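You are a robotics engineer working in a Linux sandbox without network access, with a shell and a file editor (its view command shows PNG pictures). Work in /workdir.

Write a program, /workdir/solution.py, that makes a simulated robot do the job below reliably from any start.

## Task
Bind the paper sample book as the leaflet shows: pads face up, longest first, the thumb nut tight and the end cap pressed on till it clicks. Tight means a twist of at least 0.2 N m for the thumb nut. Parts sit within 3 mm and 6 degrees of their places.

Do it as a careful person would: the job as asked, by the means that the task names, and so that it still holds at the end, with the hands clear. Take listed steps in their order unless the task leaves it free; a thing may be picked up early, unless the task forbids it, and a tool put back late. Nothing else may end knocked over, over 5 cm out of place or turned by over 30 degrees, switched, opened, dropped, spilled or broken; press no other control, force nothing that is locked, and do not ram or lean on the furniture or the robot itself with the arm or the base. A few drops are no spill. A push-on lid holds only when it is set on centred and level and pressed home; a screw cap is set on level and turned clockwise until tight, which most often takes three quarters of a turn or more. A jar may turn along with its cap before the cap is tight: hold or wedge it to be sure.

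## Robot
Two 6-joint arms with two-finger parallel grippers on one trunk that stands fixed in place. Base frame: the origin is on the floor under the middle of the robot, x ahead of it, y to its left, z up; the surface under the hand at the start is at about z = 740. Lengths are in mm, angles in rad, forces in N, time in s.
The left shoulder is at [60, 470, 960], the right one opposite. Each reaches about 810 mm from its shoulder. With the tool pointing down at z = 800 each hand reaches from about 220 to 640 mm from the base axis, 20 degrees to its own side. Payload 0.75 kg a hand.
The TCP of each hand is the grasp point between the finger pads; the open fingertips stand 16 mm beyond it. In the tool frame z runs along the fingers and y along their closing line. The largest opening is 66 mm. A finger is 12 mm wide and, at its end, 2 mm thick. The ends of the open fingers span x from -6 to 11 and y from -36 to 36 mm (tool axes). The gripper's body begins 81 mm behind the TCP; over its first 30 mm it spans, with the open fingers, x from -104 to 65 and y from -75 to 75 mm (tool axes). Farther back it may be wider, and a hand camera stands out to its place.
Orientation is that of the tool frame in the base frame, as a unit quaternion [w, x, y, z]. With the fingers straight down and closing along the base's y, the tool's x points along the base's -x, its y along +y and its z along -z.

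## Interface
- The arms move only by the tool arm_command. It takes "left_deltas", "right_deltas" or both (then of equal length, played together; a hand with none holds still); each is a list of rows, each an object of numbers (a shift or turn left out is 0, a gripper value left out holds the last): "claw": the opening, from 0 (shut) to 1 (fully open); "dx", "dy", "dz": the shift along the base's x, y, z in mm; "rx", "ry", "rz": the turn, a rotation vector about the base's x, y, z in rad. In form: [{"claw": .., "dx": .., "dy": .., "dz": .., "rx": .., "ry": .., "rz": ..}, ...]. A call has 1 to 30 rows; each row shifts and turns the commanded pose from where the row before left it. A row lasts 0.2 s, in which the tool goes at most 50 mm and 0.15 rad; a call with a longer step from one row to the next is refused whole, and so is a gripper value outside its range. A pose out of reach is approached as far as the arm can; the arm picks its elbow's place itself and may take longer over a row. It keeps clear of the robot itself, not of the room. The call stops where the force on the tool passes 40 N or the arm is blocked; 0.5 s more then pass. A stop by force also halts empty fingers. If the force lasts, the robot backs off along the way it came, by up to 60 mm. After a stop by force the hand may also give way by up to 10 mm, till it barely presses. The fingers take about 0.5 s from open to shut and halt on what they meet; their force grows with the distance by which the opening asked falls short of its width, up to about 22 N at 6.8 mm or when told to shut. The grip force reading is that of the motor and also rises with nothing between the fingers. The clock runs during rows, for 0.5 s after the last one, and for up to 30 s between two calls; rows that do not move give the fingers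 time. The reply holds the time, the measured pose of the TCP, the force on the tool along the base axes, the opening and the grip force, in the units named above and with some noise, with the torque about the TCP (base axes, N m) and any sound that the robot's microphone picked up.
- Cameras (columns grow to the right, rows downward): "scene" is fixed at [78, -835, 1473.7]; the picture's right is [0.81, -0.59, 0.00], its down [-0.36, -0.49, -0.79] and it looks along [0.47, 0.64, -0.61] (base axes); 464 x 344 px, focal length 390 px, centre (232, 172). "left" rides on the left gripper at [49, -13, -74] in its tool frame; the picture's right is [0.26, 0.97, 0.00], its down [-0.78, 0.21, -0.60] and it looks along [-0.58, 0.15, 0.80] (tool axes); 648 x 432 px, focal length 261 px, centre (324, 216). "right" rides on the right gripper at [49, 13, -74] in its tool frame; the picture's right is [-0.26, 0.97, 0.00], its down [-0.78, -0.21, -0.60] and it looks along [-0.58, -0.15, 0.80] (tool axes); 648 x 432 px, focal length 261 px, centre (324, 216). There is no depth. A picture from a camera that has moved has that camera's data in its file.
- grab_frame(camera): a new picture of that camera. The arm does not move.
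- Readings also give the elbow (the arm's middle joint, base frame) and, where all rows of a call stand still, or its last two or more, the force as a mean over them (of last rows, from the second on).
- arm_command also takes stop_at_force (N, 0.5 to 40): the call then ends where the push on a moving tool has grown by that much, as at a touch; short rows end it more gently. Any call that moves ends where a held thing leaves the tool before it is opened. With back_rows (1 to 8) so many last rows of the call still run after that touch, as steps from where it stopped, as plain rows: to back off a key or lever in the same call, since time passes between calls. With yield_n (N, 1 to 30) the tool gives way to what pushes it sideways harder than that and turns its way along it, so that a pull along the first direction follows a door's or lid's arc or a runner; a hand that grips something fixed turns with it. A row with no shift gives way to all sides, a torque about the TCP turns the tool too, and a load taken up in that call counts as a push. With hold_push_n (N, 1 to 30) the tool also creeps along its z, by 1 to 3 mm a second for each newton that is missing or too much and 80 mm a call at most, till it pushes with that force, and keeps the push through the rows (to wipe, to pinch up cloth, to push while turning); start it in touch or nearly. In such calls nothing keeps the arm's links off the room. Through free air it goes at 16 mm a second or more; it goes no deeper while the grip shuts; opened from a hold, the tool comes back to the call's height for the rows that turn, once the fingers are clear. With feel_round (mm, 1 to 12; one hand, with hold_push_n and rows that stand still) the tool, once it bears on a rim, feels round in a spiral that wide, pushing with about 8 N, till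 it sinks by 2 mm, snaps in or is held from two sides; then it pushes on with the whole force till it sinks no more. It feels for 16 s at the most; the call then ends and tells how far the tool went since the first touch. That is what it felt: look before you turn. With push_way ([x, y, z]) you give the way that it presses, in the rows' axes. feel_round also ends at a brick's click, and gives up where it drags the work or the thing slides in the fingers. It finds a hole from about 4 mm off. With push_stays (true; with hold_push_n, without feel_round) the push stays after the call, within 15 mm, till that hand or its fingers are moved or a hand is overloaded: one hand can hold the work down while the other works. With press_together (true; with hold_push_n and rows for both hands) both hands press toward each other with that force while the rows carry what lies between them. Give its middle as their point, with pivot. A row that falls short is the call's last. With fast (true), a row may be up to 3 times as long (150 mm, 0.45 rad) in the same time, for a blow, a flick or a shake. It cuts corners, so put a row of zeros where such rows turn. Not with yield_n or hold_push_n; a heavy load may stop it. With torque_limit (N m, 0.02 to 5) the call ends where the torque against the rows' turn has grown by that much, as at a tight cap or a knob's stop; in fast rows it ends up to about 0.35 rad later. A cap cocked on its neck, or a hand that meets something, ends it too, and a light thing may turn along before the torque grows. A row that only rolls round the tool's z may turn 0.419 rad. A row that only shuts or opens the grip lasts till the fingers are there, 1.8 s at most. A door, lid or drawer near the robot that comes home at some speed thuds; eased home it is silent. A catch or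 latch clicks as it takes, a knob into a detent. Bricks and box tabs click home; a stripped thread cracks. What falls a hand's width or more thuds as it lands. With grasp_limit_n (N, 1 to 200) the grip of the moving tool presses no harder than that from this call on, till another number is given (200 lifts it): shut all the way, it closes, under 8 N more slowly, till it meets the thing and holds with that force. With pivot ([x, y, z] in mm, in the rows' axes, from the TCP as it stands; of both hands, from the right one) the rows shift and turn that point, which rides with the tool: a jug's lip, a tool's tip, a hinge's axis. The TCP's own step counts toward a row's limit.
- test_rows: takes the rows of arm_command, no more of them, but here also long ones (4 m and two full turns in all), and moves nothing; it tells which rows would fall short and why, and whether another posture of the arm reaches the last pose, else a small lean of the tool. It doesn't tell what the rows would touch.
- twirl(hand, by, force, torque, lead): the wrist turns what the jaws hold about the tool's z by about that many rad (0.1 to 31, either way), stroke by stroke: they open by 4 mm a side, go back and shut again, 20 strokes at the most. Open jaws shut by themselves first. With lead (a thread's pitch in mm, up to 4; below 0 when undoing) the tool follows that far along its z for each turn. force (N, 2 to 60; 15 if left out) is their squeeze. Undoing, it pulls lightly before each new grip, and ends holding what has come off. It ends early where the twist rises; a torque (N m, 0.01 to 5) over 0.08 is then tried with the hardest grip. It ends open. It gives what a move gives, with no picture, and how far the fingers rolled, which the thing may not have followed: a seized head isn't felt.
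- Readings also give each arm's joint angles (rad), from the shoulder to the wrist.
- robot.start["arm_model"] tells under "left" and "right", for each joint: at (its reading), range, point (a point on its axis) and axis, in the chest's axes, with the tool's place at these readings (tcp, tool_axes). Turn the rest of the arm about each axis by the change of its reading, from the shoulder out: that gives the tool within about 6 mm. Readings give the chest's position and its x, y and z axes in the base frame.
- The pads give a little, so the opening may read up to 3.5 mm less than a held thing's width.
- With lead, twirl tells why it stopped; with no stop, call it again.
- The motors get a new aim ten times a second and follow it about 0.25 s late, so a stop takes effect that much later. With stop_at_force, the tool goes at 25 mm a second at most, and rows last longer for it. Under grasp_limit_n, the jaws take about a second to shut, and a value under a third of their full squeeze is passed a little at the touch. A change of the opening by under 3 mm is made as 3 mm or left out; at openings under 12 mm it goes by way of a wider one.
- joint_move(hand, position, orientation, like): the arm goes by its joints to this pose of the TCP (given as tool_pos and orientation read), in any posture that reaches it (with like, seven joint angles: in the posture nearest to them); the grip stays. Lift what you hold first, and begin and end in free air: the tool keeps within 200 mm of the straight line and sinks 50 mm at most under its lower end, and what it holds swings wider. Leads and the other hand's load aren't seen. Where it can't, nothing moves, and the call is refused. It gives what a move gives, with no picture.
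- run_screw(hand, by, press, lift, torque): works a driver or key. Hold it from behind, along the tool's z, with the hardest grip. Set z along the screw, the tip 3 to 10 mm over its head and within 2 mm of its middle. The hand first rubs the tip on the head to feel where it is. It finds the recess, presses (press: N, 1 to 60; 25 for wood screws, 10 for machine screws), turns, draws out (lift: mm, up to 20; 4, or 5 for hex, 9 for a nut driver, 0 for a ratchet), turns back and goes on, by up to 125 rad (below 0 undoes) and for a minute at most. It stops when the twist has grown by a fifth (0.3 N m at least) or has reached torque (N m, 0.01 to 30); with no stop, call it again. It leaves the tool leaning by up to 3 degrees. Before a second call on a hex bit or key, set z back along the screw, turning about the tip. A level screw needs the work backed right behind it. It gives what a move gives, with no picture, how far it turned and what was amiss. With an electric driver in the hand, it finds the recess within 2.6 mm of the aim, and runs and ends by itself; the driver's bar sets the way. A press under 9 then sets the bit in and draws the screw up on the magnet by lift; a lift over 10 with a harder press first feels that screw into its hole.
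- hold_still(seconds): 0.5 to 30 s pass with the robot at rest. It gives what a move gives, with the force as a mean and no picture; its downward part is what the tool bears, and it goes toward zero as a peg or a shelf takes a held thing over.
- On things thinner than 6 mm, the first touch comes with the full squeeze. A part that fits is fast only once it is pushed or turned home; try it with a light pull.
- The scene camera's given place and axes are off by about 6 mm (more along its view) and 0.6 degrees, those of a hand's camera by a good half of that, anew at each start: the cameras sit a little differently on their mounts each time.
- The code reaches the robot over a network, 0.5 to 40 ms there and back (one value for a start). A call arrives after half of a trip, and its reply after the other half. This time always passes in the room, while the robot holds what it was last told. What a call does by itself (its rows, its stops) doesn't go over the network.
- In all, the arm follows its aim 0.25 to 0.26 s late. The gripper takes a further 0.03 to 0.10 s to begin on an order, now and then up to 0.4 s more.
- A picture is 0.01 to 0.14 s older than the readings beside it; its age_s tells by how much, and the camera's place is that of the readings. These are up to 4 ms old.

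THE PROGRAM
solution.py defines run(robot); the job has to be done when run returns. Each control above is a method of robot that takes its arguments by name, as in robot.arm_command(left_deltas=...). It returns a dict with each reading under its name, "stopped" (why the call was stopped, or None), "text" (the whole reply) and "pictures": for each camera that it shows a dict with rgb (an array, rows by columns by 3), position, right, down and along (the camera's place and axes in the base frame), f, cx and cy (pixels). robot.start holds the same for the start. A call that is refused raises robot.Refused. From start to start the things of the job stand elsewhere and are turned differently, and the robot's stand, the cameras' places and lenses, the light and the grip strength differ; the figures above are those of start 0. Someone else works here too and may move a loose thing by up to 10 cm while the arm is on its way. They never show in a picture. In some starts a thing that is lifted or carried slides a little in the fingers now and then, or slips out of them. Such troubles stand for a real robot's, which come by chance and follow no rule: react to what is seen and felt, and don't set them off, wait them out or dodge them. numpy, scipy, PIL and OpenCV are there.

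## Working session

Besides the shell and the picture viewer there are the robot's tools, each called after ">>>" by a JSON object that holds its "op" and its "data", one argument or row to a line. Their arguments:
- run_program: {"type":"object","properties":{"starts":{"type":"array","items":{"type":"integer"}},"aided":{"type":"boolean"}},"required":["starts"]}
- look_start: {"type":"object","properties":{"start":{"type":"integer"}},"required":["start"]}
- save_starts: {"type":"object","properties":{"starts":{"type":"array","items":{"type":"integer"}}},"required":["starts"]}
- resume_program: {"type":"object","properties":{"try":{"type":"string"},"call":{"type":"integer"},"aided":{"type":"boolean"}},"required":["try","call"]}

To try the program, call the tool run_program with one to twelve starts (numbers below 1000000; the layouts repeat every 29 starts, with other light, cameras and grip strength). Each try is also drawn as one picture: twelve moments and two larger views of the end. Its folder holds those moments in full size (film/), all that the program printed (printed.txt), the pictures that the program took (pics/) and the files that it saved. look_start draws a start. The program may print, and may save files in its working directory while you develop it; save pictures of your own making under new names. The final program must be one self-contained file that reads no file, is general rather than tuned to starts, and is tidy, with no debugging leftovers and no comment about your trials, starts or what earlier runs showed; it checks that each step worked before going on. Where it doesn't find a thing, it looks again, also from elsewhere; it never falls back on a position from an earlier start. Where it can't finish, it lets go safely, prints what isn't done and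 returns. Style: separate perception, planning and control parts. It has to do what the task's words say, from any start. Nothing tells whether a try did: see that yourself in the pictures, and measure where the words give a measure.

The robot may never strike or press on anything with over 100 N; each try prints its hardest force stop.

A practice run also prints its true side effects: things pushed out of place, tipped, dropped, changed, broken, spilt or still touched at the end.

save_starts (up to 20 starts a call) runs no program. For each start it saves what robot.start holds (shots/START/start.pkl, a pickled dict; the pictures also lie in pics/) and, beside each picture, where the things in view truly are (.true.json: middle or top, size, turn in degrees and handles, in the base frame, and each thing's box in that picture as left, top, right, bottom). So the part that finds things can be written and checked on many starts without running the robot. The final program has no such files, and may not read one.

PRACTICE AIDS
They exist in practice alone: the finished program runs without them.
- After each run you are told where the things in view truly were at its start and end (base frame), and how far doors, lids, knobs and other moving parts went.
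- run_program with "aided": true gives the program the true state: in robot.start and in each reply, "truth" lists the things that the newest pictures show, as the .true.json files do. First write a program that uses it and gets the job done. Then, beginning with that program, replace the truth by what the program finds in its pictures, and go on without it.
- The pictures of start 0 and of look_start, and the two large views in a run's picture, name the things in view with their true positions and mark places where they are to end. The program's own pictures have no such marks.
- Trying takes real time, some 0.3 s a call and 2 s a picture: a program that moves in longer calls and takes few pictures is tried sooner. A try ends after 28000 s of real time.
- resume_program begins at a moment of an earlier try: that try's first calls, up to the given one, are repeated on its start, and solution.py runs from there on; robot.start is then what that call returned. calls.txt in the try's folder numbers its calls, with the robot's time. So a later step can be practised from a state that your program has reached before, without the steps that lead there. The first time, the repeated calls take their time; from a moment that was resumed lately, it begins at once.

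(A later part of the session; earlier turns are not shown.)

```bash
cd /workdir && cat src/p50_planning.py
```

```text
# =============================================================================
# Planning: grasps, clearance, routes for the parts, and places to look from.
# =============================================================================

FULL_OPENING = 66.0
DOWN = pose(np.diag([-1.0, 1.0, -1.0]))  # fingers straight down, the camera toward -x
TIP_CORNERS = np.array([[7.7, 0.0, 15.8], [-2.5, 0.0, 15.0]])
HAND_BODY = np.array([[-104.0, -75.0, -220.0], [65.0, 75.0, -81.0]])
CAMERA_BODY = np.array([[45.0, -40.0, -81.0], [72.0, 40.0, -68.0]])
HOVER = 45.0


@dataclass
class Grasp:
    tool: np.ndarray  # in the part's frame, as the fingers come down
    held: np.ndarray  # the same, once they have shut and the part has turned flat against them
    width: float
    opening: float
    cost: float
    binding: bool  # whether the part can go on the posts in this grasp


def grasps_for(part):
    """Edge grasps: the tool leans about its closing line, away from the camera's side if positive."""
    body, (long, wide, thick) = part.body, part.size
    if body.round:
        holds = [(0.0, turn, wide, True) for turn in np.arange(24) * np.pi / 12]
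    else:
        spots = [POST_PITCH / 2] + ([] if part is PLATE else [body.middle[0], body.high[0] - 14.0])
        holds = [(x, turn, wide, x == spots[0]) for x in spots for turn in (0.0, np.pi)]
        holds += [(body.middle[0], turn, long, False) for turn in (-np.pi / 2, np.pi / 2) if long < 60.0]
    twists = [0.0] if body.round else [0.0, -0.17, 0.17]
    floor = 1.5 if body.round else 0.3
    grasps = []
    for (x, turn, width, binding), lean, twist in product(holds, np.arange(-0.8, 0.7, 0.2).round(1), twists):
        span = (width + 10.0 * abs(np.sin(twist))) / np.cos(twist)
        if span > FULL_OPENING - 5.0:
            continue
        aslant = spin(1, lean) @ DOWN @ shift(0.0 if body.round else -FINGERTIP[0])
        back = (floor - thick / 2 - carry(aslant, TIP_CORNERS)[:, 2].min()) / np.cos(lean)
        held, tool = (shift(x, 0.0, thick / 2) @ spin(2, turn + extra) @ aslant @ shift(z=-back) for extra in (0, twist))
        cost = 2.0 * (lean - 0.2 * (not body.round)) ** 2 + 8.0 * abs(twist) + abs(x - body.middle[0]) / 60.0
        binding &= twist == 0.0 and (lean == 0.0 if body.round else abs(lean) < 0.5)
        grasps.append(Grasp(tool, held, width, min(FULL_OPENING, span + 18.0), cost, binding))
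    return grasps


def strain(chain, tools):
    """How near tool poses come to the arm's limits and singularities; infinite beyond them."""
    q, spare = chain.solve(tools)
    room = np.minimum(q - chain.limits[:, 0], chain.limits[:, 1] - q)
    room[..., 4] = np.minimum(room[..., 4], q[..., 4] - 0.2)
    cost = np.exp(-np.maximum(room, 0.0) / 0.15).sum(axis=-1) + np.exp(-np.maximum(spare, 0.0) / 30.0) + 0.2 * q[..., 3] ** 2
    return np.where((room.min(axis=-1) > 0.025) & (spare > 3.0) & (np.abs(q[..., 3]) < 2.0), cost, np.inf)


def clearance(tools, opening, points, shut=None, load=None):
    """Least distance from the hand at these poses to the points, the table and the leaflet at its back.

    The fingers count from their opening to shut; load is a held part and its pose in the tool frame.
    """
    tools = tools.reshape(-1, 4, 4)
    corners = np.array(list(product(*HAND_BODY.T)) + list(product(*CAMERA_BODY.T)))
    if load:
        corners = np.vstack([corners, carry(load[1], np.array(list(product(*zip(load[0].body.low, load[0].body.high)))))])
    corners = corners @ tools[:, :3, :3].transpose(0, 2, 1) + tools[:, None, :3, 3]
    height = corners[..., 2] - TABLE
    least = np.minimum(height, 0.8 * (735.0 + 0.7 * height - corners[..., 0])).min(axis=1)
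    if len(points) == 0:
        return least

    def outside(box, spots):
        return np.maximum(box[0] - spots, spots - box[1]).max(axis=-1)

    seen = (points.astype(np.float32) - tools[:, None, :3, 3]) @ tools[:, :3, :3]
    x, y, back = seen[..., 0], np.abs(seen[..., 1]), FINGERTIP[2] - seen[..., 2]
    inner = np.reshape(opening if shut is None else shut, (-1, 1)) / 2
    outer = np.reshape(opening, (-1, 1)) / 2 + 3.0
    fingers = np.max([-back, -3.0 - 0.36 * back - x, x - 8.0 - 0.2 * back, inner - y, y - outer - 0.43 * back], axis=0)
    gaps = [fingers, outside(HAND_BODY, seen), outside(CAMERA_BODY, seen)]
    if load:
        gaps.append(load[0].body.outside(carry(inverse(load[1]), seen)))
    return np.minimum(least, np.min(gaps, axis=(0, 2)))


def backed(tools, distance):
    return tools @ shift(z=-distance)


def sight(target, turn, lean, distance, angle=0.3):
    """A tool pose whose camera has the target at a distance, and at an angle from the fingers' direction."""
    ahead = np.array([49.0 - distance * np.sin(angle), 0.0, -75.0 + distance * np.cos(angle)])
    return shift(*target) @ spin(2, turn) @ spin(1, lean) @ DOWN @ shift(*-ahead)


def release_height(part):
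    """A part is let go just over its seat, but never so low that the tall post could meet the hand."""
    return max(SEATS[part] + 1.5, 8.0)


@dataclass
class Route:
    hand: str
    grasp: Grasp
    cost: float
    spot: np.ndarray = None  # where the part is put down on its way; None if it goes to the posts


class Planner:
    def __init__(self, world, eyes):
        self.world, self.eyes = world, eyes
        self.grasps = {part: grasps_for(part) for part in PARTS + [POST]}

    def obstacles(self, without=(), near=None, within=260.0):
        places = [(thing, T) for thing, T in self.eyes.places() if thing not in without]
        points = np.vstack([carry(T, solid.skin()) for thing, T in places for solid in thing.solids] + [np.zeros((0, 3))])
        return points if near is None else points[length(points[:, :2] - near[:2]) < within]

    def pick_costs(self, hand, part, T, rails=np.zeros((0, 3)), touch=True):
        """What each of a part's grasps costs a hand where the part lies at T."""
        chain, grasps = self.world.chain(hand), self.grasps[part]
        tools = T @ np.array([grasp.tool for grasp in grasps])
        costs = strain(chain, tools) + 0.3 * strain(chain, backed(tools, HOVER)) + [grasp.cost for grasp in grasps]
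        fit = np.flatnonzero(np.isfinite(costs))
        if len(fit) and touch:
            openings, widths = np.array([[grasps[k].opening, grasps[k].width] for k in fit]).T
            rails = rails[rails[:, 2] > carry(T, part.body.rim)[:, 2].min() + 3.0]
            room = clearance(tools[fit], openings, np.vstack([self.obstacles([part], T[:3, 3]), rails]), widths)
            costs[fit] += np.where(room > 1.0, 4.0 * np.exp(-np.maximum(room, 0.0) / 4.0), 20.0 - 2.0 * room)
            costs[fit[room < -4.0]] = np.inf
        return costs

    def bind_costs(self, hand, part, stand):
        """What it costs a hand to bring a part down the posts in each of its grasps."""
        chain, grasps = self.world.chain(hand), self.grasps[part]
        held = np.array([grasp.held for grasp in grasps])
        costs = np.where([grasp.binding for grasp in grasps], 0.0, np.inf)
        for height in (release_height(part), TALL_POST + 25.0):
            if part.body.round:
                costs += strain(chain, self.upright(hand, carry(stand, height * UP) + held[0, 2, 3] * UP, 0.0))
            else:
                costs += strain(chain, stand @ shift(z=height) @ held)
        if not part.body.round:
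            costs += [1.5 * (grasp.tool[0, 0] > 0) for grasp in grasps]  # the holes are best seen on the camera's side
        return costs

    def upright(self, hand, point, roll):
        """The tool straight down at a point, with its last joint at the given angle."""
        T = shift(*point) @ DOWN
        return T @ spin(2, roll - self.world.chain(hand).solve(T)[0][5])

    def can_bind(self, hand, stand):
        return all(np.isfinite(self.bind_costs(hand, part, stand)).any() for part in (SLABS[0], PLATE, NUT))

    def route(self, part, hands, rails=np.zeros((0, 3)), favoured=None):
        """The cheapest way for one of the hands to take a part to the posts, or else to a handier spot."""
        stand, T = self.world.poses[STAND], self.world.poses[part]
        binds = {hand: self.bind_costs(hand, part, stand) for hand in self.world.nominal}
        bonus = [2.0 * (grasp is favoured) for grasp in self.grasps[part]]
        picks = {hand: self.pick_costs(hand, part, T, rails) - bonus for hand in hands}
        routes = []
        for hand in hands:
            costs = picks[hand] + binds[hand]
            routes.append(Route(hand, self.grasps[part][costs.argmin()], costs.min()))
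        if min(route.cost for route in routes) > 12.0:
            spots, spot_costs = self.spots(part, binds)
            for hand in hands:
                for k in np.argsort(picks[hand])[:6]:
                    if np.isfinite(picks[hand][k]) and len(spots):
                        costs = spot_costs + strain(self.world.chain(hand), spots @ self.grasps[part][k].held)
                        costs += length(spots[:, :2, 3] - T[:2, 3]) / 500.0
                        routes.append(Route(hand, self.grasps[part][k], 8.0 + picks[hand][k] + costs.min(),
                                            spots[costs.argmin()]))
        best = min(routes, key=lambda route: route.cost)
        return best if np.isfinite(best.cost) else None

    def spots(self, part, binds):
        """Free places on the table from which a hand can bind the part, and their costs."""
        body = part.body
        yaws = np.arange(12) * np.pi / 6
        spots = np.array([level(x, y, TABLE, yaw) for x in np.arange(260.0, 520.0, 24.0)
                          for y in np.arange(-480.0, 481.0, 24.0) for yaw in yaws]) @ shift(-body.middle[0])
        outline = body.skin()[::3] @ spots[:, :3, :3].transpose(0, 2, 1) + spots[:, None, :3, 3]
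        room = self.eyes.floor.room(outline, self.obstacles([part])).min(axis=1)
        spots, room = spots[room > 22.0], room[room > 22.0]
        costs = np.full(len(spots), np.inf)
        for hand, bind in binds.items():
            for k in np.argsort(bind)[:1 if body.round else 4]:
                grasp = self.grasps[part][k]
                costs = np.minimum(costs, bind[k] + grasp.cost + strain(self.world.chain(hand), spots @ grasp.tool))
        costs += 4.0 * np.exp(-(room - 22.0) / 15.0)
        costs += 3.0 * np.exp(-(length(spots[:, :2, 3] - self.world.poses[STAND][:2, 3]) - 60.0) / 30.0)
        return spots[np.isfinite(costs)], costs[np.isfinite(costs)]

    def pull(self, part):
        """For a part out of reach: a hand, its pose with the tips on the part's top, and the shift to make."""
        T = self.world.poses[part]
        top = carry(T, part.body.middle + part.size[2] / 2 * UP)
        hand = min(self.world.nominal, key=lambda h: length(top - self.world.nominal[h].base[:3, 3]))
        chain = self.world.chain(hand)
        toward = unit((chain.base[:3, 3] - top) * [1, 1, 0])
        across = unit(T[:3, 1] * [1, 1, 0]) * np.sign(T[:3, 1] @ toward)
        way = across if part.labelled and across @ toward > 0.5 else toward
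        far = next((d for d in np.arange(10.0, 110.0, 10.0)
                    if self.pick_costs(hand, part, shift(*d * way) @ T).min() < 6.0), 110.0)
        tools = np.array([shift(*top) @ spin(2, np.arctan2(-toward[1], -toward[0])) @ spin(1, lean) @ DOWN
                          @ shift(*-TIP_CORNERS[0]) for lean in np.arange(-0.3, -0.91, -0.05)])
        costs = strain(chain, tools) + strain(chain, shift(z=25.0) @ tools) + np.arange(len(tools)) * 0.1
        return (hand, tools[costs.argmin()], (far + 8.0) * way) if np.isfinite(costs.min()) else None

    def drag(self):
        """For a stand out of reach: a hand, its grasp on a post, the shift to make, and where the stand ends."""
        stand = self.world.poses[STAND]
        loose = self.obstacles([STAND, *self.eyes.bound], stand[:3, 3], 400.0)
        outline = STAND.body.rim[::4]
        options = []
        for x, way in product((0.0, POST_PITCH), circle(24)):
            T, cost = stand, 0.0
            for step in range(1, 26):
                tail = carry(T, np.array([x + 120.0, 0.0, 0.0]))
                post = carry(stand, np.array([x, 0.0, 0.0])) + 8.0 * step * way
                T = level(*post, np.arctan2(*(tail - post)[1::-1])) @ shift(-x)
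                spots = carry(T, outline)
                swept = spots[STAND.body.outside(carry(inverse(stand), spots)) > 12.0]
                cost += 0.1 + 0.03 * (self.eyes.floor.room(swept, loose) < 3.0).sum()
                if min(length(T[:2, 3] - chain.base[:2, 3]) for chain in self.world.nominal.values()) < 572.0:
                    options.append((cost + abs(wrap(heading(T) - heading(stand))), x, 8.0 * step * way, T))
                    break
        stack = max([20.0] + [T[2, 3] + part.size[2] + 3.0 for part, T in self.eyes.bound.items()])
        for _, x, step, T in sorted(options, key=lambda option: option[0])[:20]:
            if x > 0.0 and stack > SHORT_POST - 15.0:
                continue
            post, choices = stand @ shift(x, 0.0, stack), []
            for hand in self.world.nominal:
                costs = self.pick_costs(hand, POST, post) + self.pick_costs(hand, POST, shift(*step) @ post, touch=False)
                choices.append((costs.min(), hand, self.grasps[POST][costs.argmin()]))
            cost, hand, grasp = min(choices, key=lambda choice: choice[0])
            if cost < 20.0:
                return hand, post @ grasp.tool, step, T
        return None

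    def lifted(self, arm):
        """The tool pose that has a part just taken up in free air, off the posts if it hung on them."""
        tool, stand = arm.tool(), self.world.poses[STAND]
        posts = carry(inverse(tool @ arm.grip) @ stand, np.array([[0.0, 0.0, 0.0], [POST_PITCH, 0.0, 0.0]]))
        posts[:, 2] = 0.0
        if arm.held.body.outside(posts).min() < 0.0:
            return shift(z=stand[2, 3] + TALL_POST + 20.0 - (tool @ arm.grip)[2, 3]) @ tool
        for inward in (0.0, 6.0, 12.0):
            lifted = shift(*inward * unit(arm.chain.base[:2, 3] - tool[:2, 3]), 35.0) @ tool
            if np.isfinite(strain(arm.chain, lifted)):
                break
        return lifted

    def path(self, arm, goal):
        """Postures by which an arm gets to a goal posture without touching anything."""
        chain, points = arm.chain, self.obstacles([arm.held])
        load = arm.held and (arm.held, arm.grip)

        def room(a, b):
            count = int(np.abs(b - a).max() / 0.07) + 2
            tools = np.array([chain.tool(q) for q in np.linspace(a, b, count)])
            return clearance(tools, arm.opening, points, load=load).min()

        def raised(q, z):
            T = chain.tool(q)
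            if T[2, 3] > z - 10.0:
                return q
            T[2, 3] = z
            T[:2, 3] += unit(chain.base[:2, 3] - T[:2, 3]) * max(0.0, 20.0 - chain.solve(T)[1])
            up = chain.solve(T)[0]
            return up if np.abs(up - q)[[3, 5]].max() < 0.8 else np.r_[up[:3], q[3:]]

        wanted = min(25.0, room(arm.q, arm.q) - 3.0, room(goal, goal) - 3.0)
        for z in (0.0, 840.0, 890.0, 930.0, 970.0, 1020.0):
            first, last = raised(arm.q, z), raised(goal, z)
            for way in ([first, goal], [last, goal], [first, last, goal]):
                way = [b for a, b in zip([arm.q] + way, way) if a is not b]
                if all(room(a, b) >= wanted for a, b in zip([arm.q] + way, way)):
                    return way
        return way

    def views(self, arm, thing, near, tools=None, wide=False):
        """Tool poses from which a hand sees a thing well, the best and nearest to the pose near first."""
        chain, T = arm.chain, self.world.poses[thing]
        if tools is None:
            target = carry(T, np.array([14.0, 0.0, 50.0]) if thing is STAND else thing.body.middle)
            if near is not None and length(near[:2, 3] - target[:2]) < 90.0:
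                target[:2] = (target[:2] + near[:2, 3]) / 2
            tools = np.array([sight(target, turn, lean, distance) for turn in np.arange(12) * np.pi / 6
                              for lean in (0.3, 0.0, -0.3) for distance in ((260.0, 330.0) if wide else (150.0, 200.0, 280.0))])
            tools = tools if near is None or wide else np.vstack([[backed(near, HOVER)], tools])
        q = arm.q if near is None else chain.solve(near)[0]
        costs = 0.1 * strain(chain, tools) + 0.1 * length((chain.solve(tools)[0] - q) * [2, 2, 2, 1, 1, 1])
        load = arm.held and (arm.held, arm.grip)
        points = self.obstacles([arm.held], T[:3, 3], 400.0)
        view, rated = self.eyes.view(arm), []
        for k in np.argsort(costs)[:30]:
            if np.isfinite(costs[k]) and clearance(tools[k], arm.opening, points, load=load)[0] > 14.0:
                view.camera = tools[k] @ self.world.mounts[arm.hand]
                rated.append((costs[k] + view.doubt(thing, T, self.eyes.screens(thing, arm, tools[k])), k))
        return [tools[k] for _, k in sorted(rated)]

    def sweep(self, shifted=0.0):
        """Hands and tool poses from which the whole table is seen, strip by strip."""
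        rows = (280.0, 410.0, 540.0, 680.0)
        for hand, y, xs in (("left", 230.0, rows), ("right", -110.0, rows[::-1]), ("right", -460.0, rows)):
            for x in xs:
                target = np.array([x + shifted, y + shifted, TABLE])
                tools = np.array([sight(target, shifted / 150.0, lean, 340.0, 0.2) for lean in np.arange(0.2, -0.7, -0.1)])
                costs = strain(self.world.chain(hand), tools) + 0.15 * np.arange(len(tools))
                if np.isfinite(costs.min()):
                    yield hand, tools[costs.argmin()]
```

```bash
cd /workdir && cat src/p70_task.py
```

```text
# =============================================================================
# The job: each step is tried, checked, and tried again where it went wrong.
# =============================================================================

PARKED = {"left": shift(290.0, 500.0, 1000.0) @ DOWN, "right": shift(290.0, -500.0, 1000.0) @ DOWN}
THREAD_LEAD = 2.0


class Stuck(Exception):
    """The job cannot go on."""


class Binder:
    def __init__(self, robot):
        start = robot.start
        self.robot = robot
        self.world = World({hand: Chain(start["arm_model"][hand], start["chest position"]) for hand in PARKED})
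        self.arms = {hand: Arm(robot, hand, self.world) for hand in PARKED}
        self.eyes = Eyes(robot, self.world, self.arms)
        self.planner = Planner(self.world, self.eyes)

    # ----- getting about -----

    def travel(self, arm, tool):
        for q in self.planner.path(arm, arm.chain.solve(tool)[0]):
            if not arm.swing(q):
                return False
        return True

    def park(self, arm):
        if length(arm.tool()[:3, 3] - PARKED[arm.hand][:3, 3]) > 60.0:
            self.travel(arm, PARKED[arm.hand])

    def use(self, hand):
        """The arm to work with, once the other is out of its way."""
        for arm in self.arms.values():
            if arm.hand != hand:
                self.park(arm)
        return self.arms[hand]

    def let_go(self, arm, opening=FULL_OPENING):
        arm.set_opening(opening)
        arm.held = None

    # ----- finding things -----

    def sweep(self, wanted, shifted=0.0, whole=False):
        """Looks over the table, strip by strip, till the wanted things are found."""
        taken = []
        for hand, tool in self.planner.sweep(shifted):
            arm = self.use(hand)
            self.travel(arm, tool)
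            picture = self.eyes.picture(arm)
            for thing in THINGS:
                if thing not in self.eyes.bound:
                    self.eyes.locate(arm, picture, thing, strict=True)
            taken.append((arm, arm.q, picture))
            if not whole and all(thing in self.world.poses for thing in wanted):
                break
        for arm, q, picture in taken:
            picture.camera = arm.chain.tool(q) @ self.world.mounts[arm.hand]
            self.eyes.floor.note(picture)

    def find(self, thing):
        for shifted in (0.0, 60.0, -45.0):
            if thing not in self.world.poses:
                self.sweep([thing], shifted)
        if thing not in self.world.poses:
            raise Stuck(f"the {thing.name} is nowhere to be seen")

    def inspect(self, arm, thing, near=None):
        """Looks closely at a thing, and from farther off if it is not where it was; gives the picture."""
        if arm.opening < FULL_OPENING - 5.0:
            arm.set_opening(FULL_OPENING)
        tried = []
        for wide in (False, True, True):
            views = [T for T in self.planner.views(arm, thing, near, wide=wide)
                     if all(length(difference(T, other)[3:]) > 0.9 for other in tried)]
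            if views:
                tried += views[:wide]
                self.travel(arm, views[0])
                picture = self.eyes.picture(arm)
                if self.eyes.locate(arm, picture, thing, strict=wide):
                    return picture
        self.world.forget(thing)
        return None

    # ----- moving things -----

    def bring_stand(self):
        """Makes sure that a hand reaches the posts."""
        for _ in range(5):
            self.find(STAND)
            if any(self.planner.can_bind(hand, self.world.poses[STAND]) for hand in self.arms):
                return
            plan = self.planner.drag()
            if plan is None:
                break
            arm = self.use(plan[0])
            if self.inspect(arm, STAND, plan[1]):
                plan = self.planner.drag()
                if plan and plan[0] == arm.hand:
                    self.drag_stand(arm, *plan[1:])
        raise Stuck("the stand's posts are out of reach")

    def drag_stand(self, arm, tool, step, end):
        arm.set_opening(24.0)
        self.travel(arm, backed(tool, HOVER))
        arm.move(tool, 50.0)
        arm.set_opening(0.0)
        arm.move(shift(*step) @ arm.tool(), 40.0, free=False)
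        arm.set_opening(24.0)
        arm.move(backed(arm.tool(), HOVER), free=False)
        self.world.put(STAND, end, [5.0, 5.0, 1.0, 0.01, 0.01, 0.15])
        self.inspect(arm, STAND)

    def pull(self, part):
        """Draws a part that lies too far off nearer, with the fingertips on its top."""
        plan = self.planner.pull(part)
        if plan is None:
            raise Stuck(f"the {part.name} is out of reach")
        arm = self.use(plan[0])
        plan = self.inspect(arm, part, plan[1]) and self.planner.pull(part)
        if plan and plan[0] == arm.hand:
            _, tool, step = plan
            arm.set_opening(20.0)
            self.travel(arm, shift(z=25.0) @ tool)
            arm.move(shift(z=8.0) @ tool, 50.0)
            arm.move(shift(z=-2.5) @ tool, 30.0, free=False)
            arm.move(shift(*step - 2.5 * UP) @ tool, 40.0, free=False)
            arm.move(shift(z=30.0) @ arm.tool(), free=False)
            self.world.put(part, shift(*step) @ self.world.poses[part], [8.0, 8.0, 1.0, 0.01, 0.01, 0.1])
            self.inspect(arm, part)

    def pick(self, part, route):
        """Takes up a part after a last look at it; gives the route that then holds."""
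        arm = self.use(route.hand)
        picture = self.inspect(arm, part, self.world.poses[part] @ route.grasp.tool)
        for _ in range(3):
            route = picture and self.planner.route(part, [arm.hand], picture.rails(), route.grasp)
            if not route:
                return None
            tool = self.world.poses[part] @ route.grasp.tool
            gap = difference(backed(tool, HOVER), arm.tool())
            if length(gap[:3]) < 25.0 and length(gap[3:]) < 0.2:
                break
            self.travel(arm, backed(tool, HOVER))
            closer = self.eyes.picture(arm)
            if not self.eyes.locate(arm, closer, part):
                break
            picture = closer
        if route.grasp.opening < arm.opening - 3.0:
            arm.set_opening(route.grasp.opening)
        arm.move(backed(tool, 14.0))
        for _ in range(3):
            miss = arm.move(backed(tool, 7.0), 40.0)
            if length(miss[:2]) < 2.0:
                break
        arm.move(tool, 30.0, free=False)
        arm.set_opening(0.0)
        arm.held = part
        arm.grip = inverse(arm.tool()) @ self.world.poses[part] @ route.grasp.tool @ inverse(route.grasp.held)
        arm.grip[1, 3] = inverse(route.grasp.held)[1, 3]
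        lay = self.world.poses[part]
        self.world.forget(part)
        if abs(arm.opening + 1.0 - route.grasp.width) < 3.5:
            arm.move(self.planner.lifted(arm), free=False)
            if self.holds(arm) and (self.eyes.measure_grip(arm, self.eyes.picture(arm)) or part is CAP):
                return route
            if self.holds(arm):
                arm.move(tool, 40.0, free=False)
        self.let_go(arm, route.grasp.opening)
        arm.move(backed(tool, HOVER), free=False)
        self.world.put(part, lay, [8.0] * 3 + [0.1] * 3)
        return None

    def holds(self, arm):
        return arm.opening > min(arm.held.size[:2]) - 5.0

    def lose(self, arm):
        """The part has left the fingers, so it lies somewhere under the hand."""
        part, below = arm.held, arm.tool() @ arm.grip
        self.let_go(arm)
        self.world.put(part, level(*below[:2, 3], TABLE, heading(below)), World.UNKNOWN)

    def put_down(self, arm, spot):
        part = arm.held
        self.travel(arm, shift(z=35.0) @ spot @ inverse(arm.grip))
        if not self.holds(arm):
            return self.lose(arm)
        self.eyes.measure_grip(arm, self.eyes.picture(arm))
        arm.move(shift(z=10.0) @ spot @ inverse(arm.grip))
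        arm.move(shift(z=0.3) @ spot @ inverse(arm.grip), 30.0, free=False)
        self.world.put(part, arm.tool() @ arm.grip, [3.0] * 3 + [0.03] * 3)
        self.let_go(arm, min(FULL_OPENING, arm.opening + 20.0))
        arm.move(backed(arm.tool(), HOVER), free=False)

    # ----- binding -----

    def over_posts(self, arm, height, aside=(0.0, 0.0)):
        """The tool pose that has the held part in line with the posts, at a height over the base."""
        seat = self.world.poses[STAND] @ shift(*aside, height)
        if arm.held.body.round:
            tool = self.planner.upright(arm.hand, seat[:3, 3], 0.0)
            return tool @ shift(*-arm.grip[:3, 3])
        return seat @ inverse(arm.grip)

    def offset(self, arm):
        """The held part's pose in the stand's frame."""
        return inverse(self.world.poses[STAND]) @ arm.tool() @ arm.grip

    def aim(self, arm):
        """Sees the stand and the held part in one picture, from just beside the posts."""
        tools = np.array([self.over_posts(arm, TALL_POST + 24.0, far * way[:2]) for far in (30.0, 50.0, 70.0) for way in circle(8)])
        for tool in self.planner.views(arm, STAND, self.over_posts(arm, TALL_POST), tools)[:3]:
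            self.travel(arm, tool)
            if not self.holds(arm):
                return False
            picture = self.eyes.picture(arm)
            self.eyes.measure_grip(arm, picture)
            before = self.world.poses[STAND]
            if self.eyes.locate(arm, picture, STAND):
                return length(self.world.poses[STAND][:3, 3] - before[:3, 3]) < 20.0 or self.aim(arm)
        return False

    def line_up(self, arm, height):
        arm.move(self.over_posts(arm, height + 8.0))
        for allowed in (0.5, 0.6, 0.7, 0.8, 0.9, 1.0):
            arm.move(self.over_posts(arm, height), 30.0)
            if length(self.offset(arm)[:2, 3]) < allowed:
                break

    def sink(self, arm, height, speed=20.0):
        """Lowers the held part, looks, and tells whether it got down there."""
        arm.move(self.over_posts(arm, height), speed, free=False)
        self.eyes.measure_grip(arm, self.eyes.picture(arm))
        return self.offset(arm)[2, 3] < height + 2.2

    def thread(self, arm, part):
        """Brings a pad, the cover or the plate down both posts."""
        for _ in range(4):
            if not self.aim(arm):
                return False
            self.line_up(arm, TALL_POST + 3.5)
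            if self.sink(arm, TALL_POST - 4.5):
                break
            arm.move(shift(z=15.0) @ arm.tool(), free=False)
        else:
            return False
        bottom = release_height(part)
        for k in range(6):
            arm.move(self.over_posts(arm, SHORT_POST + 4.0), 50.0, free=False)
            if self.sink(arm, max(SHORT_POST - 5.0, bottom - 1.0)):
                break
        arm.move(self.over_posts(arm, bottom), 50.0, free=False)
        self.let_go(arm, min(FULL_OPENING, arm.opening + 20.0))
        self.eyes.bound[part] = shift(z=SEATS[part])
        arm.move(shift(z=TALL_POST + 15.0 - bottom) @ arm.tool(), 150.0, free=False)
        return self.check_seat(arm, part)

    def check_seat(self, arm, part):
        """Looks whether the part that was just let go lies in its place on the stand."""
        picture = self.inspect(arm, STAND)
        if picture:
            seat = self.world.poses[STAND] @ self.eyes.bound[part]
            sighting = picture.fit(part, seat, [2.0] * 3 + [0.03] * 3, self.eyes.screens(part, arm))
            if sighting and sighting.fair:
                miss = difference(sighting.pose, seat)
                if length(miss[:2]) < 2.0 and abs(miss[2]) < 3.0 and length(miss[3:]) < 0.08:
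                    return True
        del self.eyes.bound[part]
        return False

    def screw_on(self, arm, part):
        raise Stuck("no nut yet")

    def press_on(self, arm, part):
        raise Stuck("no cap yet")

    def bind(self, part):
        fit = {NUT: self.screw_on, CAP: self.press_on}.get(part, self.thread)
        for _ in range(12):
            self.bring_stand()
            self.find(part)
            route = self.planner.route(part, list(self.arms))
            if route is None:
                self.pull(part)
                continue
            route = self.pick(part, route)
            if route is None:
                continue
            arm = self.arms[route.hand]
            if route.spot is not None:
                self.put_down(arm, route.spot)
            elif fit(arm, part):
                return
            elif arm.held and not self.holds(arm):
                self.lose(arm)
            elif arm.held:
                raise Stuck("set aside")
        raise Stuck(f"the {part.name} would not go on")

    def work(self):
        self.sweep(THINGS, whole=True)
        for part in PARTS:
            self.bind(part)


def run(robot):
    binder = Binder(robot)
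    try:
        binder.work()
    except Stuck as trouble:
        print("Not done:", trouble)
    for arm in binder.arms.values():
        binder.park(arm)
```

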